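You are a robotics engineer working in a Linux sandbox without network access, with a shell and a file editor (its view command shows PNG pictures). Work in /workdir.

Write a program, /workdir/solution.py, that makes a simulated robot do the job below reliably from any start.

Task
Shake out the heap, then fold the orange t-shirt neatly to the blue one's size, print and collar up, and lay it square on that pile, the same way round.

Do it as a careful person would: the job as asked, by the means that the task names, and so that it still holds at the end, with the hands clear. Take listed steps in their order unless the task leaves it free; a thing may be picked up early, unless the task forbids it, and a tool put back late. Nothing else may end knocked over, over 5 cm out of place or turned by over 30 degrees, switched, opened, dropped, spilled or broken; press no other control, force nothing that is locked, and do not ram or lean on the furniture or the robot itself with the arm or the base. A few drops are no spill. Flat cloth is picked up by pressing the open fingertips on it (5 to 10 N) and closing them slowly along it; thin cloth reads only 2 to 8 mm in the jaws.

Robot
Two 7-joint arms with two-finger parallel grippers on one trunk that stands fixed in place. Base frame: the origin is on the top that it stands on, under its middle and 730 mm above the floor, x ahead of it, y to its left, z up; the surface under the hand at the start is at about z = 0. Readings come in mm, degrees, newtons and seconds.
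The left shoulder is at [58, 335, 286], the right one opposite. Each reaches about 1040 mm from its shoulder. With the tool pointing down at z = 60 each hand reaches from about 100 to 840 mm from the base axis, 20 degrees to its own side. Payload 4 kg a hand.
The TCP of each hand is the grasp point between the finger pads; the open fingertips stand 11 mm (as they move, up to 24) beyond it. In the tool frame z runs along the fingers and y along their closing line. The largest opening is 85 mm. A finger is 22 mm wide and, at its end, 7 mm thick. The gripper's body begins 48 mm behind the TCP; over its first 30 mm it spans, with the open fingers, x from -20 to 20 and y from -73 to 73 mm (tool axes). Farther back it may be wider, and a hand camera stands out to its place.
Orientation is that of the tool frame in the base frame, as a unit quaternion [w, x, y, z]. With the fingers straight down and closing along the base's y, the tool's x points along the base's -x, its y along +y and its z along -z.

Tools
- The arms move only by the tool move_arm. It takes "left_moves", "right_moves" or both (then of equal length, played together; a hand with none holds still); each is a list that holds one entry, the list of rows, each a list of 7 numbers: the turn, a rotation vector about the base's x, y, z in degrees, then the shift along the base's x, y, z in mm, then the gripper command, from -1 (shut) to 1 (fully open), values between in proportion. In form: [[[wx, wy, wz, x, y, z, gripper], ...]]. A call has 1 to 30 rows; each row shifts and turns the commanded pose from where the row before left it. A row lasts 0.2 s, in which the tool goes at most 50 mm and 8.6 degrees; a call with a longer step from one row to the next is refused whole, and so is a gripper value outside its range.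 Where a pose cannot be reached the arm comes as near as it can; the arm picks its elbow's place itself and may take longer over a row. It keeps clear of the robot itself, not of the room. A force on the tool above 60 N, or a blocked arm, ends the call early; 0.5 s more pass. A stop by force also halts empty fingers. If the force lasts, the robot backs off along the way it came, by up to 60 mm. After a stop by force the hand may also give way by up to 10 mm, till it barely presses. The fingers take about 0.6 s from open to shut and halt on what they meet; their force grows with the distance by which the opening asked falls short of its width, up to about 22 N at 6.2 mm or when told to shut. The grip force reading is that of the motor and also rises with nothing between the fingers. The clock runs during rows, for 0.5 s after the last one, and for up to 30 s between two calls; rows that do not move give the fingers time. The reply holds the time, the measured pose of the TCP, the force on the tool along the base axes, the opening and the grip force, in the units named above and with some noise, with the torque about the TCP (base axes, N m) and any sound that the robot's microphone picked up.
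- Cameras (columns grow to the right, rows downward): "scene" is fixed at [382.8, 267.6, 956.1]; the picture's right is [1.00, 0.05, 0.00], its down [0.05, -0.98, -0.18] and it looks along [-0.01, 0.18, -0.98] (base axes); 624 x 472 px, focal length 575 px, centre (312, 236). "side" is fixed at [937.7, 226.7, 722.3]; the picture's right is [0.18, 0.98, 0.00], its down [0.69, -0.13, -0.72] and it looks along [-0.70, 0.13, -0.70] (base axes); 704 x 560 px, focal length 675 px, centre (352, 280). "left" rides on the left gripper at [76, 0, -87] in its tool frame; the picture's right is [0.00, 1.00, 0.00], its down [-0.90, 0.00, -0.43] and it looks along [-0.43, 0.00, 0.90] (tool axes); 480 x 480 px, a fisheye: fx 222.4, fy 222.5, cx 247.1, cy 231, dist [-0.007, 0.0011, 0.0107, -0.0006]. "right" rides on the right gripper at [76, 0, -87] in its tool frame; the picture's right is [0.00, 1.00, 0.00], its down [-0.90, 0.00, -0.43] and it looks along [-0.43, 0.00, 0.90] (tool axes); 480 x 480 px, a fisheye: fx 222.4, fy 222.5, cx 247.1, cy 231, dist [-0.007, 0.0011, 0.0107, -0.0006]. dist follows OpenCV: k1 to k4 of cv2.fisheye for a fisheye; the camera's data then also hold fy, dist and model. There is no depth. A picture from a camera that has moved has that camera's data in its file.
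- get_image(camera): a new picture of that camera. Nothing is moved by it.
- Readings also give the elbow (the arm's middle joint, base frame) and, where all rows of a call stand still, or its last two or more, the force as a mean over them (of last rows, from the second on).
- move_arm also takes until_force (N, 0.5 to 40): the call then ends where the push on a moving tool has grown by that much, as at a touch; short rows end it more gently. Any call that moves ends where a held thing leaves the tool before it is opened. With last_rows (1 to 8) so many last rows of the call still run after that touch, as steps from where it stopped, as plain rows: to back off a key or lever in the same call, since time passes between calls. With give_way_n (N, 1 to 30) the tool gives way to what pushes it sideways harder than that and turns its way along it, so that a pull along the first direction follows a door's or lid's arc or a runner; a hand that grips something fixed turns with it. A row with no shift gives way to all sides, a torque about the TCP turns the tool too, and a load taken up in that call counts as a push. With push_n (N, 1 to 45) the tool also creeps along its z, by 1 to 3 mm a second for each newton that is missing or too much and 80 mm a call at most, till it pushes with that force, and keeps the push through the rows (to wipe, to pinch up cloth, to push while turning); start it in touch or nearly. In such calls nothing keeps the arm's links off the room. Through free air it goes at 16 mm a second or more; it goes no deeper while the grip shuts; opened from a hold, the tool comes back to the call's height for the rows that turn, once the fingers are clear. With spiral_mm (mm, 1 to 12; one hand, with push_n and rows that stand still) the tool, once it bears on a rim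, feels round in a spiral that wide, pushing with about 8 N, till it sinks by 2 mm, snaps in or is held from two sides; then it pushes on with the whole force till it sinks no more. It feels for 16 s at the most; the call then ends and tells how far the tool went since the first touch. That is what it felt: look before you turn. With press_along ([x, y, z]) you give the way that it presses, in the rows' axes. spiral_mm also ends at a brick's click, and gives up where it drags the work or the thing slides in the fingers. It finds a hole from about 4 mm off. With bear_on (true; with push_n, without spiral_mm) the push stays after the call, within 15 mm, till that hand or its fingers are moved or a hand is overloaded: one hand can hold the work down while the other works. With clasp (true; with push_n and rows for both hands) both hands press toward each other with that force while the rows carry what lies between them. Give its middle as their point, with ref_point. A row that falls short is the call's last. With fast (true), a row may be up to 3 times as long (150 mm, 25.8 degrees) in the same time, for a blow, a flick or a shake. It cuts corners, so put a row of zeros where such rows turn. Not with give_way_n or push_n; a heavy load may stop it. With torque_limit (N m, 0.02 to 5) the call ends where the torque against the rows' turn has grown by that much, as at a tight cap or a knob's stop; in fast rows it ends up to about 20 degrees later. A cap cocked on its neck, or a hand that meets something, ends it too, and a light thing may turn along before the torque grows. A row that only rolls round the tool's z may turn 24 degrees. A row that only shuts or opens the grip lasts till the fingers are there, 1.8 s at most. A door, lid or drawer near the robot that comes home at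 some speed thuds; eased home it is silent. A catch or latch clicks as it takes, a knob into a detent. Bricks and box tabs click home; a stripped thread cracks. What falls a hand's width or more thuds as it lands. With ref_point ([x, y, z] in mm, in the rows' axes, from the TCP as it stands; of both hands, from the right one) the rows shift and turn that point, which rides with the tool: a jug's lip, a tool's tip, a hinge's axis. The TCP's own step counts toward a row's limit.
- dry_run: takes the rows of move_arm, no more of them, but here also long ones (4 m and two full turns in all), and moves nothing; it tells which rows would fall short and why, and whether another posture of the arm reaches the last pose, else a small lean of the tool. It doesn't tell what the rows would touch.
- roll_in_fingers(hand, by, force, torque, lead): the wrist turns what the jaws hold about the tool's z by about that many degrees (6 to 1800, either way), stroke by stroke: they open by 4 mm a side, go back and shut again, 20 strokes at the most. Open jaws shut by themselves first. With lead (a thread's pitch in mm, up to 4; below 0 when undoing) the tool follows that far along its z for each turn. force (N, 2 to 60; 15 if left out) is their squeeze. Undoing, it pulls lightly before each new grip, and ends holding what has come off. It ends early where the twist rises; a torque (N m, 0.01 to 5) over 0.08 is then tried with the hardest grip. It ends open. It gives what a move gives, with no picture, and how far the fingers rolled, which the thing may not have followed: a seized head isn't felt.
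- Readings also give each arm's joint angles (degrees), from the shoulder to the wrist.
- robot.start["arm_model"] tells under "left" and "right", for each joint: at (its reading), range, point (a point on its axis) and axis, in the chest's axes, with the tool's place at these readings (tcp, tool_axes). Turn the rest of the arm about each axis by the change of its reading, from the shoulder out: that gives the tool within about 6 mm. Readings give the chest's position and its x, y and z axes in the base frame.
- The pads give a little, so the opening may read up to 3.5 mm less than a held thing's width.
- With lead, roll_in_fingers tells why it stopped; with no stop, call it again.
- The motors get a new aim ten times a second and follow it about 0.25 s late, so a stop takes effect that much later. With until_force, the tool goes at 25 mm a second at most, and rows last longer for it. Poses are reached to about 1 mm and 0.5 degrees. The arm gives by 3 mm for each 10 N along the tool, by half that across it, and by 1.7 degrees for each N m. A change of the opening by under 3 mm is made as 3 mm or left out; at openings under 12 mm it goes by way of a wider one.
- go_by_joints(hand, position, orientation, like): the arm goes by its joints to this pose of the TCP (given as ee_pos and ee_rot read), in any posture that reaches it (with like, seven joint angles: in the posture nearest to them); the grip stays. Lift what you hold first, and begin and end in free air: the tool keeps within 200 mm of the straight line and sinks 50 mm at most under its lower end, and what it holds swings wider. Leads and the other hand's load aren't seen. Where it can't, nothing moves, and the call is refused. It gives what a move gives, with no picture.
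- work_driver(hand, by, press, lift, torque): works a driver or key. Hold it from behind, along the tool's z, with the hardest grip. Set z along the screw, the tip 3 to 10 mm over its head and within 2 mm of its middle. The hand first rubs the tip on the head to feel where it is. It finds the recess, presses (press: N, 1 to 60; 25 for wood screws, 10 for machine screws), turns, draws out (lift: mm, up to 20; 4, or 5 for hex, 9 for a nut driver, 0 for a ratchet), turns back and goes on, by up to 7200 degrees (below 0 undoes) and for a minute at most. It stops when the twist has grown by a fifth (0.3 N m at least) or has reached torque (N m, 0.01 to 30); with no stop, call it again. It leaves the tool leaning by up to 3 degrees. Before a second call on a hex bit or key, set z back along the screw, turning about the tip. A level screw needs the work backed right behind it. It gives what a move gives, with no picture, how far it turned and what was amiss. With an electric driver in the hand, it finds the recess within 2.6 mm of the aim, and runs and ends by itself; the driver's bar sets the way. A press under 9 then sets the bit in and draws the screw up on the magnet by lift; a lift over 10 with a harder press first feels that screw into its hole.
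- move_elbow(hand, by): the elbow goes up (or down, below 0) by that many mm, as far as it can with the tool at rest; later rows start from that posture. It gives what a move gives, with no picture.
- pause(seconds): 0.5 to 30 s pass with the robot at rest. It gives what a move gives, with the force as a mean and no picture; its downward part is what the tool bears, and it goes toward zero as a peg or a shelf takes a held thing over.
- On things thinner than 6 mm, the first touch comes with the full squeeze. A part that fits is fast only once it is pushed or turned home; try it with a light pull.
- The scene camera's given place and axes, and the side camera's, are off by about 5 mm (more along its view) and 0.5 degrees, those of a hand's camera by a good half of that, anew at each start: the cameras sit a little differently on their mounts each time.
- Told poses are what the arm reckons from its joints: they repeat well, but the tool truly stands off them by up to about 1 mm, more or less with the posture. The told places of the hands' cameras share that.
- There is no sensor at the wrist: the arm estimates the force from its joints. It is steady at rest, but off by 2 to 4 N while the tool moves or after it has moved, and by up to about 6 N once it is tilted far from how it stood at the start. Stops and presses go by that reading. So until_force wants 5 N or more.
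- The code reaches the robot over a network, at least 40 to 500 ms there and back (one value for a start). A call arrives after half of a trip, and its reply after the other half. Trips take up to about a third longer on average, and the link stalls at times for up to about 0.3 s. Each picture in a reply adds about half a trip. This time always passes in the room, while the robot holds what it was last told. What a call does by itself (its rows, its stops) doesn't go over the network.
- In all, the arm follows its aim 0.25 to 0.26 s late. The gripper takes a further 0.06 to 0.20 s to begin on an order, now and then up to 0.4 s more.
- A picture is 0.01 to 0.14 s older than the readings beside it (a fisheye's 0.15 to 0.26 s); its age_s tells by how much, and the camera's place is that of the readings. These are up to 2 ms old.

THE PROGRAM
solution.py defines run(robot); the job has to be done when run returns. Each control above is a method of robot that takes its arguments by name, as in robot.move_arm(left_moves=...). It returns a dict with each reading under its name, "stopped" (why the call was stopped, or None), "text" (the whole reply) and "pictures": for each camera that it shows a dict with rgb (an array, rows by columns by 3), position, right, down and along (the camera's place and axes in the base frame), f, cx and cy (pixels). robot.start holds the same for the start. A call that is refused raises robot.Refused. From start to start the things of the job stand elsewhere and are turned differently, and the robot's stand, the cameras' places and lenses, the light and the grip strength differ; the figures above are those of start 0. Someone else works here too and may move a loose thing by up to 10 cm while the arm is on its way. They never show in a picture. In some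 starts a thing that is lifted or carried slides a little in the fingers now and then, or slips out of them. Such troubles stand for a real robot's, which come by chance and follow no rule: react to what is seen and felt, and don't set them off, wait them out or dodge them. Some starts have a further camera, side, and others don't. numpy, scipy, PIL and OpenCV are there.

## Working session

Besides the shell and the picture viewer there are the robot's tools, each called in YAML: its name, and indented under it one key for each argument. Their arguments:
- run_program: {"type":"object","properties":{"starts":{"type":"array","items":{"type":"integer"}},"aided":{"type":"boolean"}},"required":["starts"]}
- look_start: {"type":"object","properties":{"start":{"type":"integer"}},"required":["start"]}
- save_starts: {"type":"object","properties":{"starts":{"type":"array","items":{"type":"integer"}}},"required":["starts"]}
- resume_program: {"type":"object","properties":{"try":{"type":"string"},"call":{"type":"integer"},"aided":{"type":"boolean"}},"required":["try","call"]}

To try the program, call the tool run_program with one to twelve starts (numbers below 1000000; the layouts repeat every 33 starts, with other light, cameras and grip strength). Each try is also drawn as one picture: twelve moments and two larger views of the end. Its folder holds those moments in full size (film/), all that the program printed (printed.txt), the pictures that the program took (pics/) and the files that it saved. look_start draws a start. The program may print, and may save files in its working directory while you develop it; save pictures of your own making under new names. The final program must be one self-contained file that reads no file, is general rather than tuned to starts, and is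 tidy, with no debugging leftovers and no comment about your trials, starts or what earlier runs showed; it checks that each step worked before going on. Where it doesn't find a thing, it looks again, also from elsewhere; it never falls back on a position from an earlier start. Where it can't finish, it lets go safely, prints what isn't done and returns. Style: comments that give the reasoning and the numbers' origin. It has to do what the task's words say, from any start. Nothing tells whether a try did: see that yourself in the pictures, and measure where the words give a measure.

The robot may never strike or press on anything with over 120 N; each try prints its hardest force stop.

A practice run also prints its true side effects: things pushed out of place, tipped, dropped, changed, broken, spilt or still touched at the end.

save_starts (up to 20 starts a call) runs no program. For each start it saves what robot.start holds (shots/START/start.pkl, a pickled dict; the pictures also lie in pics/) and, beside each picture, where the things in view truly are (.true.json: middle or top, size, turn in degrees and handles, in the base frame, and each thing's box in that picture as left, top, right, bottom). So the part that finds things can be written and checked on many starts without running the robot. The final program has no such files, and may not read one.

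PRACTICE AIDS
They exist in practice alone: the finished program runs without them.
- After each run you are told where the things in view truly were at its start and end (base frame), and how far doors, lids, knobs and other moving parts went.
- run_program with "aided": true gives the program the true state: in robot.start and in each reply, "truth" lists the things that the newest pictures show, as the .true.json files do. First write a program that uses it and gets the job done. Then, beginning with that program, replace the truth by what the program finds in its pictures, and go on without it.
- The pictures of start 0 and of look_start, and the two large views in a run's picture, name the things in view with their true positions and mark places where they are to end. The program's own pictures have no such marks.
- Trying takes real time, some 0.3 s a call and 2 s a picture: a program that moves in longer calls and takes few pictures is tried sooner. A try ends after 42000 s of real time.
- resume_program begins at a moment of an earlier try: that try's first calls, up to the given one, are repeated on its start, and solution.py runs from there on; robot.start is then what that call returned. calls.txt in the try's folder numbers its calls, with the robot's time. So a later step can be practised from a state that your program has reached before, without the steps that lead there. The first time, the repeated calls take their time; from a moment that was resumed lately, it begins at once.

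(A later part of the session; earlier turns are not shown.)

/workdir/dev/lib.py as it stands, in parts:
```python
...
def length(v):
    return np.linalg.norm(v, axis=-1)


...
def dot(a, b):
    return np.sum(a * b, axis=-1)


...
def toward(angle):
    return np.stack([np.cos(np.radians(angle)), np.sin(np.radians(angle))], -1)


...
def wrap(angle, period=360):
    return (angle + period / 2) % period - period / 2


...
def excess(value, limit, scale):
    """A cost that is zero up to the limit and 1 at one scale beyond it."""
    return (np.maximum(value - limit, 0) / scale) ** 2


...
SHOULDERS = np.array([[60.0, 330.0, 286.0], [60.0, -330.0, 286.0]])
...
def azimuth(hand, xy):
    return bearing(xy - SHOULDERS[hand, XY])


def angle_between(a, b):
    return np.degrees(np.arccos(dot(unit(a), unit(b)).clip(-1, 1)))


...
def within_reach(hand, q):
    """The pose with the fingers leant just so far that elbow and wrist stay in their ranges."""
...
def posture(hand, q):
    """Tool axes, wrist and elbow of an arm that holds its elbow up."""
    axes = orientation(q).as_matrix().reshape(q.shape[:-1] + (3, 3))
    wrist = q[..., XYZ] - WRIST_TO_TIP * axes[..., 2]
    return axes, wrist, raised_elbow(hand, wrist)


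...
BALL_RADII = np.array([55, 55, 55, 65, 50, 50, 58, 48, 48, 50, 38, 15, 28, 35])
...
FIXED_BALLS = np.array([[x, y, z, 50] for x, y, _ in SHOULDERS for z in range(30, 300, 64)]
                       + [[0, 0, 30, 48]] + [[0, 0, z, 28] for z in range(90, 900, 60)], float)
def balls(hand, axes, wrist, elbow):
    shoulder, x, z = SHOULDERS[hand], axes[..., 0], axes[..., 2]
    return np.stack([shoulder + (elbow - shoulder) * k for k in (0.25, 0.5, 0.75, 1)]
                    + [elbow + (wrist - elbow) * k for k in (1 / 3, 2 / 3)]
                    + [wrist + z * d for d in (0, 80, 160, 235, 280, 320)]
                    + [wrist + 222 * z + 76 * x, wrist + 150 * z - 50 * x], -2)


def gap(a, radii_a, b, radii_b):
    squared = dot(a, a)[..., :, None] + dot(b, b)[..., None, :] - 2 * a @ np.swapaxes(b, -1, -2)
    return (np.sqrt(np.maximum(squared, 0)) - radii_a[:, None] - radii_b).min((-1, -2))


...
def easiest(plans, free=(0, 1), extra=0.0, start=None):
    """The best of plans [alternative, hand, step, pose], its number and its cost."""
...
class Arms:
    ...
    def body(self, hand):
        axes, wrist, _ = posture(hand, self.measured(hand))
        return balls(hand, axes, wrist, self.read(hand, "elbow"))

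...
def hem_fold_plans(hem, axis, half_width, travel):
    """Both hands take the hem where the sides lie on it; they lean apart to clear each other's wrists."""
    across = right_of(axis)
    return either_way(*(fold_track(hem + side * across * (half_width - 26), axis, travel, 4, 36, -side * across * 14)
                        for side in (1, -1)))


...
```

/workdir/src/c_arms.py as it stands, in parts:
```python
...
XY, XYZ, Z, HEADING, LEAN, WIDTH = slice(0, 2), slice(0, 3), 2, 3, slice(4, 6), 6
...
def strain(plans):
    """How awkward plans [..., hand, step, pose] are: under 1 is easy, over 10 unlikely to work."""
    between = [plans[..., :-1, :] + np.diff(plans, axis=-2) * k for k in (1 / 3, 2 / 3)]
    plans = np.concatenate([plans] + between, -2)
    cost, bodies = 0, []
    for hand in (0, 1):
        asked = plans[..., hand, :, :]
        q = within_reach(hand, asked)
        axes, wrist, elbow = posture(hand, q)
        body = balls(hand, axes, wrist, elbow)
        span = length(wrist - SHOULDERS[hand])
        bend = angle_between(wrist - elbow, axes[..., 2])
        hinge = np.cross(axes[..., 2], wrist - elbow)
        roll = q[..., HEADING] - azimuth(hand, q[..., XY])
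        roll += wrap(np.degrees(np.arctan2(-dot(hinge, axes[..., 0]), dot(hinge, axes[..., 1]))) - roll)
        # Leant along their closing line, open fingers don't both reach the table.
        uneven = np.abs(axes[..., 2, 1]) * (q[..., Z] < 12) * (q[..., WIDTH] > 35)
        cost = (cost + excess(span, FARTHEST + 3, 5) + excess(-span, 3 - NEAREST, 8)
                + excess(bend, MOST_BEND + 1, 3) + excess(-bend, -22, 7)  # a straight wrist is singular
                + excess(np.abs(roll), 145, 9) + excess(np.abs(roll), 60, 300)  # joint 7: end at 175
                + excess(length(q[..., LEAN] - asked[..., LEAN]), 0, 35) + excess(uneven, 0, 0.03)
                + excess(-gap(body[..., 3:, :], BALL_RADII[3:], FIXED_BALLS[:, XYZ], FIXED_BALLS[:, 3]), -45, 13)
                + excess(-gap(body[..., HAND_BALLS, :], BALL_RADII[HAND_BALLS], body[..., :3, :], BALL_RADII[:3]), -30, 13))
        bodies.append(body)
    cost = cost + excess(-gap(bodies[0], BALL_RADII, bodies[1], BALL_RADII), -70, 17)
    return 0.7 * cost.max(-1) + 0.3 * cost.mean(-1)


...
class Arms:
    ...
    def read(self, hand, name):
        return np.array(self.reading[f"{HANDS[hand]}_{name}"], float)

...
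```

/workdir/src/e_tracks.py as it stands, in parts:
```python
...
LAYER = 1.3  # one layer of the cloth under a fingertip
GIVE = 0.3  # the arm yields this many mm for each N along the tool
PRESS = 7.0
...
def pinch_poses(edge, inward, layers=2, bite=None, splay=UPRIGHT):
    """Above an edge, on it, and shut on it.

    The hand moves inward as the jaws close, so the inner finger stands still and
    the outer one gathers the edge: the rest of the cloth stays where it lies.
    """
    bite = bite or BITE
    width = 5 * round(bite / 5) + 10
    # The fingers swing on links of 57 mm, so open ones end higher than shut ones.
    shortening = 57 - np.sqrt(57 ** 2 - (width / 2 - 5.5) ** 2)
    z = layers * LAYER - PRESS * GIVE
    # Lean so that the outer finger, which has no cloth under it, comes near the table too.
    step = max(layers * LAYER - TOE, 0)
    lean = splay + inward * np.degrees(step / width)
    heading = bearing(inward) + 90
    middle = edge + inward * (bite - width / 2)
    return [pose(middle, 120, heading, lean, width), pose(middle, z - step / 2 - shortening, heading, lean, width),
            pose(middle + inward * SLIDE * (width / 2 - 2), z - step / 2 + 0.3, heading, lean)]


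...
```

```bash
            k=list(s.grab)[0]
            if s.tip(k)[2]<25 and s.hist[-8][k][2]>100:
                s.cloth=L.placed([(-20,0),(20,0),(70,-330),(0,-480),(-70,-330)],s.tip(k)[:2],L.unit((s.tip(k)-s.hist[-8][k])[:2]));s.state='cone';s.trace.append(s.cloth)
        return s.reading()
    def drop(s):
        ks=list(s.grab);now=np.mean([s.hist[-2][k] for k in ks],0)[:2];way=L.unit(now-np.mean([s.hist[-7][k] for k in ks],0)[:2]);bar=np.array([(-60,-12),(60,-12),(60,12),(-60,12)])
        if s.state=='cone':
            s.o,s.a=now-way*310,way;sh=L.SHIRT.copy();sh[:,1]=sh[:,1].clip(0,325);s.cloth=L.placed(sh,s.o,s.a);s.state='spread'
        elif len(ks)==2 and max(h[0][2] for h in s.hist[-20:])>250:
            e0=(s.grab[0]-s.grab[1])[:2]@L.right_of(s.a);s.o,s.a=now+way*30,-way;e1=(s.tip(0)-s.tip(1))[:2]@L.right_of(s.a)
            s.up^=bool(e0*e1<0);s.cloth=L.placed(L.SHIRT,s.o,s.a);s.state='flat'
        elif len(ks)==2:
            m=(now+np.mean([s.grab[k] for k in ks],0)[:2])/2+5*way;q=L.local(L.resampled(s.cloth,4),m,way);q[:,1]=q[:,1].clip(0,None);s.cloth=L.placed(q,m,way)
        else:
            s.cloth=L.placed([(-93,30),(93,30),(93,-195),(-93,-195)],now,way);s.o,s.a=now+way*235,-way;s.up=True
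        s.print=L.placed(bar+(0,240),s.o,s.a) if s.up else None;s.trace.append(s.cloth)
    def get_image(s,camera):
        if camera not in L.HANDS: raise s.Refused()
        k=L.HANDS.index(camera);p=dict(s.d['pictures'][camera]);Q=s.R[k];s.t+=.3
        p.update(position=s.p[k]+Q.apply([76,0,-87]),right=Q.apply([0,1,0]),down=Q.apply([-.9026,0,-.4305]),along=Q.apply([-.4305,0,.9026]))
        im=np.full((480,480,3),(100,98,88),np.uint8);v=L.View.__new__(L.View);v.camera=p
        box=np.array([(-1,-1),(1,-1),(1,1),(-1,1)]);z=54 if L.length(s.cloth.mean(0)-s.B[0])<60 else 4
        for poly,h,c in((s.table,0,(170,128,80)),(L.placed(box*(90,110),*s.B),36,(55,75,95)),(L.placed(box*(60,12)-(0,80),*s.B),40,(200,190,170)),(s.cloth,z,(165,88,45)),(s.print,z,(200,170,130))):
            if poly is not None:
                q=L.resampled(poly,5);cv2.fillPoly(im,[np.rint(v.project(np.c_[q,np.full(len(q),h)])[0]*8).astype(np.int32)],c,cv2.LINE_8,3)
        p['rgb']=im;return {'pictures':{camera:p},'stopped':None,'text':''}
def one(n):
    from mont import mont
    d=f'/tmp/mock/000_start{n}';os.makedirs(d,exist_ok=True);os.chdir(d);os.system('rm -f *')
    m=Mock(n%33,n>=33);t=time.time();L.run(m)
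    im=np.full((330,330,3),255,np.uint8);px=lambda q:np.rint(np.c_[165-q[:,1]/4.5,270-q[:,0]/4.5]).astype(np.int32)
    cv2.fillPoly(im,[px(m.table)],(190,220,235));cv2.fillPoly(im,[px(L.placed(np.array([(-1,-1),(1,-1),(1,1),(-1,1)])*(94,114),*m.B))],(200,100,0))
    for b in((60,330),(60,-330),(0,0)):cv2.circle(im,tuple(map(int,px(np.array([b]))[0])),10,(0,0,0),-1)
    for q,c in zip(m.trace,[(0,160,0),(200,0,200)]+[(0,0,255)]*9):cv2.polylines(im,[px(q)],True,c)
    cv2.putText(im,str(n),(3,15),0,.5,(0,0,0));cv2.imwrite('plan.png',im)
    cs=[l.split()[1][:5]+':'+l.split()[3] for l in open('log.txt') if l.startswith('plan') and (l.split()[1]!='look' or float(l.split()[3])>3)]
    print(n,m.dim,'t%.0f cpu%.0f'%(m.t,time.time()-t),*cs,*[l for l in open('log.txt') if 'Error' in l],flush=True)
if __name__=='__main__':
    from multiprocessing import Pool
    ns=eval(sys.argv[1]);Pool(2,maxtasksperchild=1).map(one,ns,1)
    from mont import mont
    mont([cv2.imread(f'/tmp/mock/000_start{n}/plan.png') for n in ns][:36],'/workdir/dev/m.png',6,280)
E
cat > dev/tail.py <<'E'


# ======================= development only =======================
import os, sys, time, pickle, traceback
class Halt(BaseException): pass
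def say(*a):
    with open('log.txt','a') as f: print(*a,file=f)
def ints(x): return str(np.rint(np.asarray(x,float)).astype(int).tolist()).replace(' ','')
class Spy:
    def __init__(s,r,cap):
        s.r=r;s.Refused=r.Refused;s.t0=time.time();s.cap=cap;s.n=0;s.T=s.B=None;s.t=0
        s.start=r.start if 'left_ee_pos' in r.start else r.pause(seconds=0.5)
    def note(s,tag,r):
        s.n+=1
        for t in r.get('truth') or []:
            if 'orange' in t['name']:s.T=t
            if 'blue t' in t['name']:s.B=t
        if 'time' not in r:return r
        s.t=r['time'];st=[f.name for f in traceback.extract_stack() if f.name not in('note','follow','must_follow','move_arm','w')]
        say(s.n,'.'.join(st[-2:]),tag,'t',r['time'],'real %.0f'%(time.time()-s.t0),*['| %s z%.1f F%s w%s'%(ints(r[h+'_ee_pos'][:2]),r[h+'_ee_pos'][2],ints(r[h+'_ft_force']),r[h+'_opening']) for h in HANDS],(r['stopped'] or '')[:110])
        say('    #q',*[ints(r[h+'_joint angles']) for h in HANDS])
        for l in r['text'].split('\n'):
            if l and not l.startswith(('time','left_','right_','chest','left joints','right joints','stopped')): say('    !',l[:220])
        if s.T: say('    #T',ints(s.T['own_corners']),ints(s.T['neck']),{k:v for k,v in s.T.items() if k not in('own_corners','neck','name','box','corners','centre')})
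        if time.time()-s.t0>s.cap: raise Halt()
        return r
    def move_arm(s,**k): return s.note('[%d]'%len(k['left_moves'][0]),s.r.move_arm(**k))
    def pause(s,**k): return s.note('',s.r.pause(**k))
    def get_image(s,**k): return s.note('',s.r.get_image(**k))
    def go_by_joints(s,**k):
        try: return s.note(k['hand']+ints(k['like']),s.r.go_by_joints(**k))
        except s.Refused as e: say('    ! refused',str(e)[:200]);raise
def hook(owner,name,after=None,before=None):
    f=getattr(owner,name)
    def w(*a,**k):
        if before: before(*a,**k)
        r=f(*a,**k)
        if after: after(r,*a,**k)
        return r
    setattr(owner,name,w)
_run=run
def run(robot):
    G=globals();n=int(os.getcwd().split('start')[-1].split('_')[0]) if 'start' in os.getcwd() else 0
    v=VARIANTS.get(n,{});G.update(v);say('variant',v);spy=Spy(robot,CAP);e=easiest
    def easy(*a,**k):
        t=time.process_time();r=e(*a,**k);say('plan',sys._getframe(1).f_code.co_name,r[1],'%.1f'%r[2],'own %.1f'%strain(r[0]),'cpu %.1f'%(time.process_time()-t));return r
    G['easiest']=easy
    def shot(views,sc,*a,**k):
        pickle.dump(dict(views=[(v.camera,v.layers['clear']>0) for v in views],T=spy.T,B=spy.B,table=np.packbits(sc.table),t=spy.t),open('look_%03d.pkl'%spy.n,'wb'))
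        if sc.pile and spy.B: say('pile',spy.n,ints(sc.pile.size),'off',ints(local(sc.pile.centre,np.array(spy.B['centre'][:2]),toward(spy.B['yaw']+90))),'%.1f'%wrap(bearing(sc.pile.axis)-spy.B['yaw']-90))
    hook(Scene,'photograph',shot)
    hook(Cloth,'__init__',lambda r,c,*a:say('cloth',spy.n,'overlap %.3f'%c.overlap,'up',c.print_up,ints(c.origin),ints(bearing(c.axis)),'hems',len(c.hems())))
    hook(Box,'__init__',lambda r,b,*a:sys._getframe(3).f_code.co_name!='photograph' and say('box',spy.n,ints(b.centre),ints(bearing(b.axis)),ints(b.size),'out %.0f full %.2f'%(b.sticks_out,b.fullness)))
    hook(Setback,'__init__',lambda r,s,*a:say('SETBACK',*a))
    def snap(*a,**k):
        for c in('side','scene'):
            try: spy.get_image(camera=c);break
            except robot.Refused: pass
    if SNAP: hook(Job,'release',before=snap);hook(Job,'shake',after=snap)
    try:_run(spy)
    except Halt: say('HALT')
    except Exception: say(traceback.format_exc())
    say('END t',spy.t,spy.T,spy.B)
E
cat > dev/variants.py <<'E'
CAP=5400;SNAP=True
VARIANTS={}
E
cat > build.sh <<'E'
cd /workdir; cat src/[a-f]_*.py > dev/lib.py
if [ "$1" = final ]; then cp dev/lib.py solution.py; else cat dev/lib.py dev/tail.py dev/variants.py > solution.py; fi
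E
sh build.sh; cd dev; export OMP_NUM_THREADS=1; python mock.py "[5,0]"; grep -v '#q' /tmp/mock/000_start5/log.txt | cut -c1-150 | tail -90
```

```text
0 (45, -339, 466, 760) t160 cpu10 trail:4.3 trail:1.5 sprea:3.4 lay_b:47.0 make_:3.9 make_:2.7 make_:30.0 look:6.1 stack:20.7
5 (0, -394, 426, 812) t155 cpu11 look:8.8 trail:5.2 trail:1.3 sprea:3.4 lay_b:29.5 make_:2.1 make_:4.3 look:3.9 make_:61.0 look:11.6 stack:20.7
variant {}
plan look 150 8.8 own 0.0 cpu 0.1
3 survey.look [11] t 3.6 real 1 | [236,118] z387.4 F[0,0,0] w45.0 | [327,-55] z403.0 F[0,0,0] w45.0 
plan look 100 0.3 own 0.0 cpu 0.1
6 find_orange.look [4] t 5.8 real 2 | [516,60] z397.6 F[0,0,0] w45.0 | [515,-123] z403.0 F[0,0,0] w45.0 
cloth 8 overlap 0.146 up False [766,64] -122 hems 0
plan trail_out 8 5.2 own 0.1 cpu 0.0
9 trail_out.pinch [8] t 8.8 real 3 | [592,-166] z70.3 F[0,0,0] w45.0 | [390,-520] z374.3 F[0,0,0] w45.0 
10 trail_out.pinch [10] t 11.6 real 3 | [592,-166] z22.3 F[0,0,7] w45.0 | [390,-520] z374.3 F[0,0,0] w45.0 
11 trail_out.pinch [6] t 13.6 real 3 | [592,-146] z25.2 F[0,0,7] w4 | [390,-520] z374.3 F[0,0,0] w45.0 
plan trail_plan 23 1.3 own 0.5 cpu 0.0
12 trail_out.carry [12] t 16.8 real 3 | [377,-173] z564.3 F[0,0,0] w4 | [390,-520] z374.3 F[0,0,0] w45.0 
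13 shake.carry [6] t 18.8 real 3 | [377,-173] z564.3 F[0,0,0] w4 | [390,-520] z374.3 F[0,0,0] w45.0 
14 trail_out.carry [21] t 23.8 real 3 | [253,290] z44.3 F[0,0,0] w4 | [390,-520] z374.3 F[0,0,0] w45.0 
plan look 0 0.0 own 0.0 cpu 0.0
15 trail_out.look [6] t 25.8 real 3 | [253,290] z44.3 F[0,0,0] w4 | [294,-130] z403.0 F[0,0,0] w45.0 
cloth 16 overlap 0.264 up False [483,-76] 133 hems 0
plan spread 41 3.4 own 2.4 cpu 0.1
17 lay_out.pinch [7] t 28.3 real 4 | [253,290] z44.3 F[0,0,0] w4 | [376,-157] z70.3 F[0,0,0] w45.0 
18 lay_out.pinch [10] t 31.1 real 4 | [253,290] z44.3 F[0,0,0] w4 | [376,-157] z22.3 F[0,0,7] w45.0 
19 lay_out.pinch [6] t 33.1 real 4 | [253,290] z44.3 F[0,0,0] w4 | [371,-137] z25.2 F[0,0,7] w4 
20 lay_out.carry [13] t 36.5 real 4 | [627,34] z439.3 F[0,0,0] w4 | [405,-350] z439.3 F[0,0,0] w4 
21 lay_out.stretch [10] t 39.3 real 4 | [649,73] z439.3 F[0,0,0] w4 | [382,-390] z439.3 F[0,0,0] w4 
22 shake.carry [6] t 41.3 real 4 | [649,73] z439.3 F[0,0,0] w4 | [382,-390] z439.3 F[0,0,0] w4 
23 lay_out.carry [20] t 46.1 real 4 | [385,225] z44.3 F[0,0,0] w4 | [118,-237] z44.3 F[0,0,0] w4 
24 lay_out.release [10] t 48.9 real 4 | [329,258] z134.3 F[0,0,0] w45.0 | [62,-205] z134.3 F[0,0,0] w45.0 
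plan look 10 1.5 own 0.0 cpu 0.1
25 find_orange.look [5] t 50.7 real 4 | [362,-38] z403.0 F[0,0,0] w45.0 | [336,-231] z402.7 F[0,0,0] w45.0 
cloth 27 overlap 0.740 up False [546,-170] 152 hems 1
plan lay_by_hem 40 29.5 own 3.5 cpu 0.2
28 lay_out.pinch [14] t 54.9 real 6 | [578,-27] z69.7 F[0,0,0] w45.0 | [443,-275] z69.7 F[0,0,0] w45.0 
29 lay_out.pinch [10] t 57.7 real 6 | [578,-27] z21.7 F[0,0,7] w45.0 | [443,-275] z21.7 F[0,0,7] w45.0 
30 lay_out.pinch [6] t 59.7 real 6 | [560,-17] z24.5 F[0,0,7] w4 | [425,-266] z24.5 F[0,0,7] w4 
31 lay_out.carry [14] t 63.3 real 6 | [275,-86] z530.3 F[0,0,0] w4 | [548,-160] z530.3 F[0,0,0] w4 
32 shake.carry [6] t 65.3 real 6 | [275,-86] z530.3 F[0,0,0] w4 | [548,-160] z530.3 F[0,0,0] w4 
33 lay_out.carry [23] t 70.7 real 6 | [378,296] z44.3 F[0,0,0] w4 | [651,223] z44.3 F[0,0,0] w4 
34 lay_out.release [10] t 73.5 real 6 | [394,359] z134.3 F[0,0,0] w45.0 | [667,286] z134.3 F[0,0,0] w45.0 
plan look 10 0.3 own 0.0 cpu 0.0
35 find_orange.look [7] t 75.7 real 6 | [394,84] z403.0 F[0,0,0] w45.0 | [389,-113] z397.1 F[0,0,0] w45.0 
cloth 37 overlap 0.986 up False [527,284] -107 hems 1
plan make_fold 0 2.1 own 2.1 cpu 0.0
38 make_fold.pinch [12] t 79.5 real 7 | [381,306] z69.7 F[0,0,0] w45.0 | [200,31] z69.7 F[0,0,0] w45.0 
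39 make_fold.pinch [10] t 82.3 real 7 | [381,306] z21.7 F[0,0,7] w45.0 | [200,31] z21.7 F[0,0,7] w45.0 
40 make_fold.pinch [6] t 84.3 real 7 | [400,300] z24.5 F[0,0,7] w4 | [219,25] z24.5 F[0,0,7] w4 
41 make_fold.carry [15] t 88.1 real 7 | [449,285] z46.3 F[0,0,0] w4 | [447,-44] z52.3 F[0,0,0] w4 
42 make_fold.release [10] t 90.9 real 7 | [511,266] z136.3 F[0,0,0] w45.0 | [509,-63] z142.3 F[0,0,0] w45.0 
plan look 9 0.3 own 0.0 cpu 0.0
43 find_orange.look [9] t 93.5 real 7 | [399,109] z403.0 F[0,0,0] w45.0 | [346,-80] z387.1 F[0,0,0] w45.0 
plan make_fold 0 4.3 own 4.3 cpu 0.0
46 make_fold.pinch [12] t 97.3 real 8 | [656,221] z69.7 F[0,0,0] w45.0 | [663,-106] z69.7 F[0,0,0] w45.0 
47 make_fold.pinch [10] t 100.1 real 8 | [656,221] z21.7 F[0,0,7] w45.0 | [663,-106] z21.7 F[0,0,7] w45.0 
48 make_fold.pinch [6] t 102.1 real 8 | [637,227] z24.5 F[0,0,7] w4 | [643,-100] z24.5 F[0,0,7] w4 
49 make_fold.carry [15] t 105.9 real 8 | [595,240] z46.3 F[0,0,0] w4 | [408,-29] z52.3 F[0,0,0] w4 
50 make_fold.release [10] t 108.7 real 8 | [533,259] z136.3 F[0,0,0] w45.0 | [346,-10] z142.3 F[0,0,0] w45.0 
plan look 9 3.9 own 0.0 cpu 0.1
51 find_orange.look [9] t 111.3 real 8 | [399,109] z403.0 F[0,0,0] w45.0 | [346,-80] z387.1 F[0,0,0] w45.0 
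box 53 [464,78] -107 [202,425] out 2 full 0.99
plan make_fold 1 61.0 own 61.3 cpu 0.0
54 make_fold.pinch [9] t 114.5 real 9 | [593,249] z71.0 F[0,0,0] w45.0 | [449,292] z71.0 F[0,0,0] w45.0 
55 make_fold.pinch [10] t 117.3 real 9 | [593,249] z23.0 F[0,0,7] w45.0 | [449,292] z23.0 F[0,0,7] w45.0 
56 make_fold.pinch [6] t 119.3 real 9 | [587,230] z25.8 F[0,0,7] w4 | [444,273] z25.8 F[0,0,7] w4 
57 make_fold.carry [18] t 123.7 real 9 | [500,-61] z60.3 F[0,0,0] w4 | [356,-18] z60.3 F[0,0,0] w4 
58 make_fold.release [10] t 126.5 real 9 | [481,-124] z150.3 F[0,0,0] w45.0 | [337,-80] z150.3 F[0,0,0] w45.0 
plan look 58 11.6 own 0.0 cpu 0.1
59 find_orange.look [5] t 128.3 real 9 | [470,73] z419.3 F[0,0,0] w45.0 | [279,-133] z386.3 F[0,0,0] w45.0 
box 61 [437,-11] -107 [201,239] out 2 full 0.98
plan look 9 0.3 own 0.0 cpu 0.0
62 find_pile.look [2] t 130.1 real 10 | [414,175] z403.0 F[0,0,0] w45.0 | [372,-8] z386.4 F[0,0,0] w45.0 
plan stack 0 20.7 own 20.7 cpu 0.1
65 stack.pinch [10] t 133.5 real 10 | [466,87] z71.7 F[0,0,0] w55.0 | [390,-520] z374.3 F[0,0,0] w45.0 
66 stack.pinch [10] t 136.3 real 10 | [466,87] z23.7 F[0,0,7] w55.0 | [390,-520] z374.3 F[0,0,0] w45.0 
67 stack.pinch [8] t 138.7 real 10 | [459,62] z28.4 F[0,0,7] w4 | [390,-520] z374.3 F[0,0,0] w45.0 
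68 stack.carry [25] t 144.5 real 10 | [374,220] z315.0 F[0,0,0] w4 | [390,-520] z374.3 F[0,0,0] w45.0 
69 stack.carry [18] t 148.9 real 10 | [593,156] z82.3 F[0,0,0] w4 | [390,-520] z374.3 F[0,0,0] w45.0 
70 stack.release [10] t 151.7 real 10 | [656,138] z172.3 F[0,0,0] w45.0 | [390,-520] z374.3 F[0,0,0] w45.0 
plan look 9 0.3 own 0.0 cpu 0.0
71 find_orange.look [8] t 154.1 real 10 | [435,205] z403.0 F[0,0,0] w45.0 | [397,28] z386.3 F[0,0,0] w45.0 
box 73 [505,182] 163 [190,230] out 0 full 0.99
END t 154.1 None None
```

```bash
cd /workdir; python - <<'E'
p='src/c_arms.py';s=open(p).read()
s=s.replace('''        uneven = np.abs(axes[..., 2, 1]) * (q[..., Z] < 12) * (q[..., WIDTH] > 35)
''','''        forced = q[..., LEAN] - asked[..., LEAN]
        uneven = np.abs(dot(forced, axes[..., XY, 1])) * (q[..., Z] < 12) * (q[..., WIDTH] > 35)
''').replace('excess(length(q[..., LEAN] - asked[..., LEAN]), 0, 35) + excess(uneven, 0, 0.03)','excess(length(forced), 0, 35) + excess(uneven, 0, 1.5)')
open(p,'w').write(s)
p='src/e_tracks.py';s=open(p).read()
s=s.replace('z = layers * LAYER - PRESS * GIVE\n','z = layers * LAYER - PRESS * GIVE + 7 * np.radians(length(splay))\n')
open(p,'w').write(s)
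E
sh build.sh; cd dev; export OMP_NUM_THREADS=1; python mock.py "list(range(33))"
```

```text
0 (45, -339, 466, 760) t158 cpu9 trail:3.5 trail:0.6 sprea:0.5 lay_b:57.8 make_:2.6 make_:4.0 make_:47.8 look:27.1 stack:0.3
Starting over: a move ended early (out of reach).
1 (45, -435, 360, 858) t157 cpu10 trail:3.6 trail:0.7 sprea:0.7 lay_b:85.0 look:16.0 make_:0.1 make_:2.6 make_:5.9 stack:0.1
2 (45, -337, 463, 862) t160 cpu10 trail:3.7 trail:0.6 sprea:0.4 lay_b:58.0 make_:2.7 make_:4.1 make_:48.4 look:27.8 stack:0.0
3 (45, -282, 516, 864) t162 cpu11 trail:3.7 trail:1.0 sprea:0.3 lay_b:23.9 make_:0.9 make_:0.0 make_:21.4 look:10.5 stack:0.0
4 (45, -436, 369, 803) t158 cpu11 trail:3.7 trail:0.6 sprea:2.0 lay_b:100.2 make_:5.0 make_:2.3 make_:66.1 look:20.3 stack:0.0
5 (0, -394, 426, 812) t153 cpu11 look:8.8 trail:3.8 trail:0.8 sprea:0.3 lay_b:30.7 make_:1.2 make_:4.3 look:3.9 make_:60.9 look:11.6 stack:0.4
6 (-45, -432, 364, 875) t157 cpu10 trail:3.5 trail:0.6 sprea:1.5 lay_b:75.1 make_:0.6 make_:2.6 make_:48.4 look:48.7 stack:0.3
Not done: the folded blue t-shirt is nowhere to be seen.
7 (0, -388, 416, 614) t140 cpu11 trail:3.6 trail:0.9 sprea:1.2 lay_b:86.5 make_:1.1 make_:3.0 make_:64.7 look:46.7
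8 (-45, -486, 319, 861) t159 cpu9 trail:4.4 trail:0.7 sprea:0.4 lay_b:60.5 make_:7.1 make_:7.4 look:5.1 make_:35.3 look:14.2 stack:0.4
9 (0, -386, 418, 806) t155 cpu9 look:4.9 trail:4.5 trail:0.7 sprea:0.3 lay_b:50.5 make_:5.7 look:6.3 make_:5.2 make_:30.4 look:7.8 stack:0.9
Not done: the orange t-shirt is nowhere to be seen on the table.
10 (-45, -387, 414, 719) t79 cpu10 trail:4.2 trail:1.2 sprea:11.2 look:4.5
11 (45, -278, 519, 907) t158 cpu10 trail:3.6 trail:1.0 sprea:0.3 lay_b:23.7 make_:0.9 make_:0.0 make_:21.5 look:10.6 stack:0.1
Starting over: a move ended early (out of reach).
12 (45, -441, 362, 762) t154 cpu11 trail:4.3 trail:0.7 sprea:3.8 look:4.9 lay_b:56.9 make_:0.0 make_:1.2 make_:6.6 stack:0.0
Starting over: a move ended early (out of reach).
13 (45, -435, 370, 759) t156 cpu10 trail:4.4 trail:0.6 sprea:0.5 lay_b:96.4 look:13.3 make_:0.1 make_:1.9 make_:5.6 stack:0.0
14 (0, -386, 422, 714) t155 cpu11 look:10.9 trail:3.7 trail:1.0 sprea:0.3 lay_b:49.2 make_:4.9 look:5.3 make_:16.4 make_:32.1 look:7.8 stack:0.4
Not done: the orange t-shirt is nowhere to be seen on the table.
15 (-45, -436, 363, 756) t79 cpu10 trail:3.5 trail:0.8 sprea:11.3 look:4.7
16 (0, -380, 420, 756) t152 cpu11 look:9.9 trail:3.7 trail:0.7 sprea:0.4 lay_b:31.2 make_:5.1 look:5.8 make_:4.6 make_:28.3 look:11.5 stack:0.8
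17 (45, -285, 519, 707) t155 cpu10 trail:3.8 trail:0.7 sprea:0.3 lay_b:23.9 make_:1.0 make_:0.0 make_:21.4 look:10.5 stack:0.0
18 (0, -386, 418, 708) t154 cpu11 look:10.5 trail:3.7 trail:1.2 sprea:0.5 lay_b:57.6 make_:3.7 look:4.0 make_:15.6 make_:33.4 look:5.2 stack:0.1
19 (-45, -486, 316, 913) t159 cpu11 trail:3.6 trail:0.7 sprea:0.4 lay_b:40.5 make_:0.0 make_:1.7 make_:29.9 look:20.7 stack:0.5
20 (0, -384, 428, 612) t158 cpu10 look:7.8 trail:3.7 trail:1.4 sprea:1.6 lay_b:72.5 make_:35.9 make_:8.6 look:8.9 make_:31.9 look:6.4 stack:0.0
21 (0, -396, 418, 762) t151 cpu11 look:3.8 trail:3.6 trail:0.7 sprea:0.4 lay_b:36.0 make_:5.8 look:6.5 make_:5.1 make_:28.6 look:9.0 stack:0.6
22 (45, -336, 468, 813) t164 cpu8 trail:3.6 trail:0.6 sprea:0.4 lay_b:57.9 make_:2.7 make_:4.1 make_:48.4 look:27.7 stack:0.0
23 (45, -285, 528, 767) t157 cpu9 trail:3.8 trail:1.0 sprea:0.4 lay_b:23.9 make_:0.9 make_:0.0 make_:21.4 look:10.5 stack:0.0
25 (45, -335, 462, 708) t157 cpu9 trail:3.9 trail:1.0 sprea:0.5 lay_b:57.8 make_:2.6 make_:4.0 make_:48.5 look:27.7 stack:0.0
Starting over: a move ended early (out of reach).
Not done: the folded blue t-shirt is nowhere to be seen.
24 (-45, -335, 468, 810) t142 cpu10 trail:4.4 trail:0.6 sprea:16.2 look:6.6 lay_b:62.9 look:7.9 make_:8.3 make_:2.5 make_:6.1
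Starting over: a move ended early (out of reach).
26 (45, -333, 466, 818) t155 cpu10 trail:3.5 trail:0.6 sprea:0.4 lay_b:57.2 look:27.6 make_:35.8 make_:0.1 make_:5.7 stack:0.0
27 (45, -332, 465, 854) t158 cpu10 trail:3.6 trail:0.6 sprea:0.4 lay_b:57.8 make_:2.6 make_:4.0 make_:47.6 look:26.5 stack:0.1
Starting over: a move ended early (out of reach).
28 (45, -436, 366, 753) t156 cpu10 trail:4.4 trail:0.6 sprea:0.6 lay_b:69.4 look:15.9 make_:0.1 make_:2.2 make_:5.8 stack:0.4
29 (45, -292, 513, 712) t156 cpu10 trail:4.4 trail:0.7 sprea:0.4 lay_b:28.8 make_:1.4 make_:0.0 make_:30.3 look:16.3 stack:0.0
30 (45, -336, 472, 709) t156 cpu10 trail:4.2 trail:1.0 sprea:0.5 lay_b:51.4 make_:2.6 make_:4.2 make_:49.7 look:28.2 stack:6.6
31 (45, -284, 521, 813) t159 cpu11 trail:3.7 trail:1.0 sprea:0.3 lay_b:24.2 make_:0.9 make_:0.0 make_:22.1 look:10.9 stack:0.2
Not done: the folded blue t-shirt is nowhere to be seen.
32 (0, -396, 412, 708) t140 cpu11 look:6.4 trail:3.7 trail:1.2 sprea:0.6 lay_b:54.6 make_:4.9 make_:3.5 make_:40.5 look:40.8
```

View /workdir/dev/m.png

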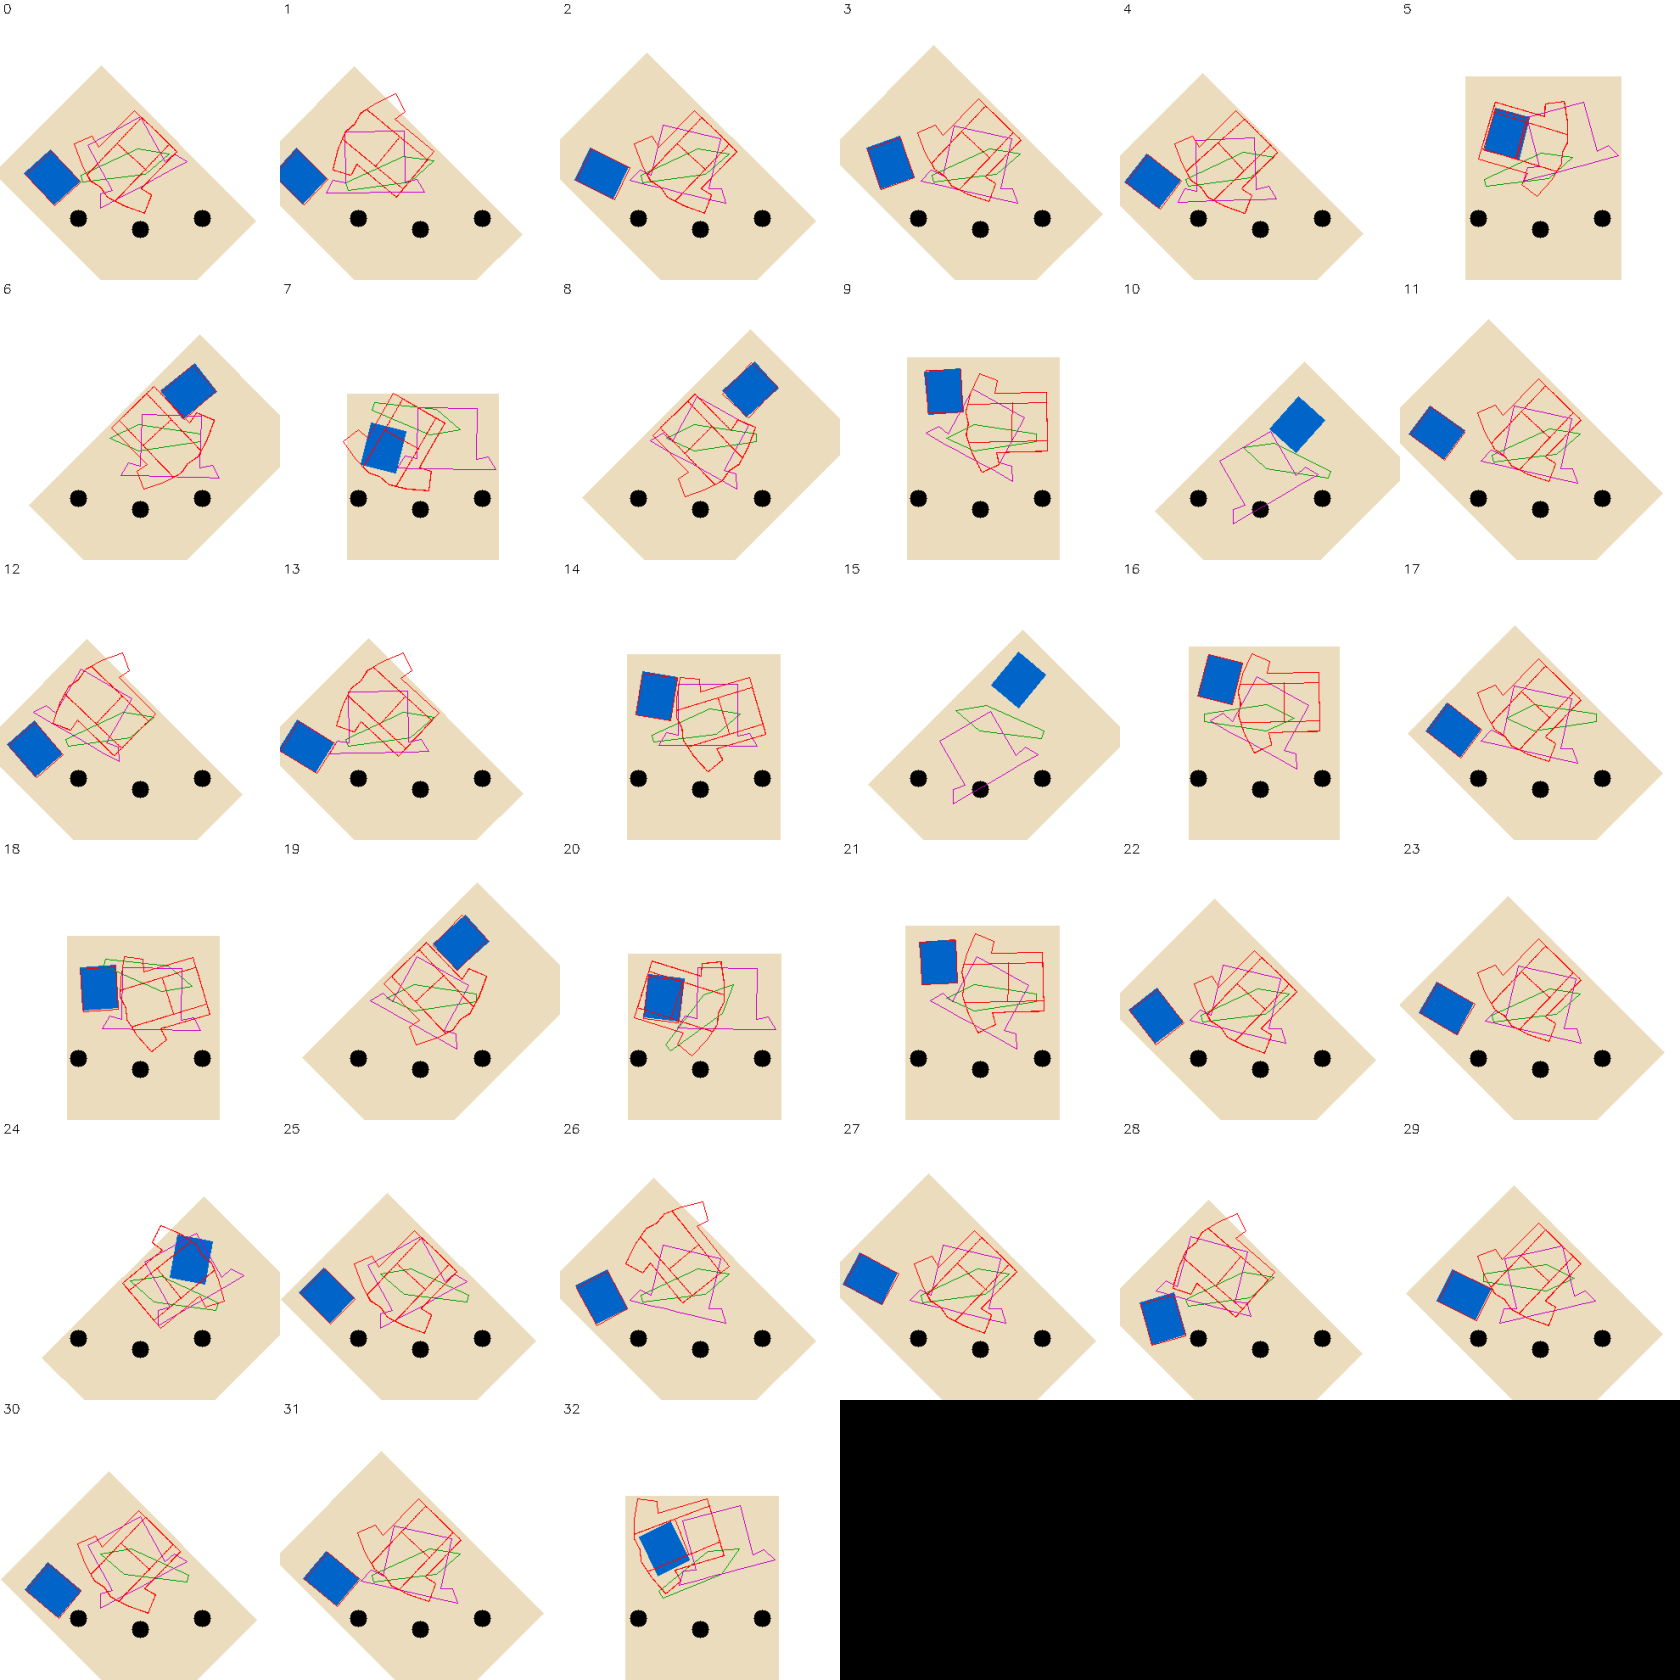

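```bash
cd /workdir/dev; cat > why.py <<'E'
import lib as L,numpy as np
from lib import *
def why(plan):
    B=[];out=[]
    for hand in(0,1):
        q=within_reach(hand,plan[hand]);axes,wrist,elbow=posture(hand,q);body=balls(hand,axes,wrist,elbow);B.append(body)
        hinge=np.cross(axes[...,2],wrist-elbow);roll=q[:,3]-azimuth(hand,q[:,:2]);roll+=wrap(np.degrees(np.arctan2(-dot(hinge,axes[...,0]),dot(hinge,axes[...,1])))-roll)
        I=lambda x:np.rint(x).astype(int).tolist()
        print(hand,'span',I(length(wrist-SHOULDERS[hand])),'bend',I(angle_between(wrist-elbow,axes[...,2])),'\n  roll',I(roll),'forced',I(length(q[:,4:6]-plan[hand][:,4:6])),'\n  fixed',I(gap(body[:,3:],BALL_RADII[3:],FIXED_BALLS[:,:3],FIXED_BALLS[:,3])),'own',I(gap(body[:,7:],BALL_RADII[7:],body[:,:3],BALL_RADII[:3])))
    D=length(B[0][:,:,None]-B[1][:,None])-BALL_RADII[:,None]-BALL_RADII
    print('arms',[(int(d.min()),*map(int,np.unravel_index(d.argmin(),d.shape))) for d in D])
if __name__=='__main__':
  for o,a in(((560,0),180),((150,0),0),((520,-100),150),((400,-200),90)):
    p,n,c=easiest(hem_fold_plans(np.array(o,float),toward(a),95,390));print(o,a,c);why(p)
E
python why.py
```

```text
(560, 0) 180 78.00963413828083
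0 span [568, 548, 528, 461, 351, 275, 275, 275, 275, 275] bend [60, 46, 43, 37, 24, 18, 29, 30, 32, 40] 
  roll [-79, -86, -86, -81, -68, 7, 67, 67, 70, 54] forced [0, 0, 0, 0, 0, 7, 18, 18, 16, 6] 
  fixed [306, 306, 306, 266, 212, 116, -4, -11, -21, 20] own [272, 280, 275, 255, 197, 137, 140, 139, 136, 112]
1 span [568, 548, 528, 461, 351, 275, 275, 275, 275, 275] bend [60, 46, 43, 37, 24, 18, 29, 30, 32, 40] 
  roll [79, 86, 86, 81, 68, -7, -67, -67, -70, -54] forced [0, 0, 0, 0, 0, 7, 18, 18, 16, 6] 
  fixed [306, 306, 306, 266, 212, 116, -4, -11, -21, 20] own [272, 280, 275, 255, 197, 137, 140, 139, 136, 112]
arms [(-11, 12, 12), (-11, 12, 12), (-11, 12, 12), (-11, 12, 12), (-11, 12, 12), (-37, 12, 12), (-35, 12, 12), (-36, 12, 12), (-38, 12, 12), (-47, 12, 12)]
(150, 0) 0 38.52983989041408
0 span [275, 275, 275, 285, 413, 555, 662, 671, 691, 702] bend [25, 8, 7, 21, 47, 70, 92, 94, 99, 103] 
  roll [-24, -27, -42, -76, -78, -80, -79, -78, -77, -73] forced [5, 13, 12, 0, 0, 0, 0, 0, 0, 1] 
  fixed [100, 92, 112, 162, 232, 306, 306, 306, 306, 306] own [124, 146, 147, 143, 215, 254, 274, 276, 278, 273]
1 span [275, 275, 275, 285, 413, 555, 662, 671, 691, 702] bend [25, 8, 7, 21, 47, 70, 92, 94, 99, 103] 
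  roll [-156, -153, -138, -104, -102, -100, -101, -102, -103, -107] forced [5, 13, 12, 0, 0, 0, 0, 0, 0, 1] 
  fixed [98, 92, 112, 160, 232, 306, 306, 306, 306, 306] own [124, 146, 147, 143, 215, 254, 274, 276, 278, 274]
arms [(23, 12, 9), (-7, 12, 9), (0, 12, 9), (41, 12, 9), (41, 12, 9), (40, 12, 9), (38, 12, 9), (38, 12, 9), (38, 12, 9), (30, 12, 9)]
(520, -100) 150 54.14877513040997
0 span [648, 630, 610, 534, 402, 275, 275, 275, 275, 275] bend [76, 63, 60, 51, 37, 21, 16, 18, 22, 39] 
  roll [85, 81, 80, 78, 70, 59, 87, 91, 99, 110] forced [0, 0, 0, 0, 0, 8, 36, 38, 41, 31] 
  fixed [295, 306, 306, 266, 229, 164, 165, 160, 146, 108] own [288, 297, 291, 269, 220, 134, 136, 133, 128, 104]
1 span [438, 411, 397, 360, 325, 336, 387, 393, 408, 437] bend [41, 23, 22, 21, 23, 35, 47, 49, 51, 59] 
  roll [62, 80, 80, 49, -7, -64, -87, -86, -84, -66] forced [0, 0, 0, 0, 0, 0, 0, 0, 0, 0] 
  fixed [284, 287, 277, 240, 170, 0, -54, -51, -43, -45] own [240, 243, 234, 207, 178, 182, 206, 209, 215, 221]
arms [(41, 9, 12), (41, 9, 12), (41, 9, 12), (41, 9, 12), (41, 9, 12), (37, 9, 12), (40, 9, 12), (41, 9, 12), (41, 9, 12), (25, 9, 12)]
(400, -200) 90 21.939572109055973
0 span [599, 579, 560, 492, 378, 275, 275, 275, 275, 275] bend [64, 50, 47, 40, 27, 13, 27, 28, 30, 37] 
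  roll [78, 83, 84, 80, 69, -13, -70, -69, -70, -50] forced [0, 0, 0, 0, 0, 4, 16, 16, 16, 5] 
  fixed [73, 81, 83, 96, 158, 167, 155, 151, 144, 119] own [281, 289, 284, 263, 214, 144, 146, 144, 141, 121]
1 span [527, 504, 509, 552, 637, 684, 710, 712, 708, 708] bend [67, 51, 52, 67, 86, 89, 91, 91, 87, 87] 
  roll [-9, -6, -8, -23, -37, -49, -56, -57, -58, -58] forced [0, 0, 0, 0, 0, 12, 24, 25, 29, 29] 
  fixed [306, 306, 306, 291, 250, 213, 195, 193, 185, 172] own [243, 256, 257, 255, 254, 280, 298, 299, 306, 307]
arms [(-1, 6, 1), (24, 6, 1), (31, 6, 1), (41, 12, 9), (41, 12, 9), (20, 12, 9), (-13, 12, 9), (-14, 12, 9), (-14, 12, 9), (0, 12, 9)]
```

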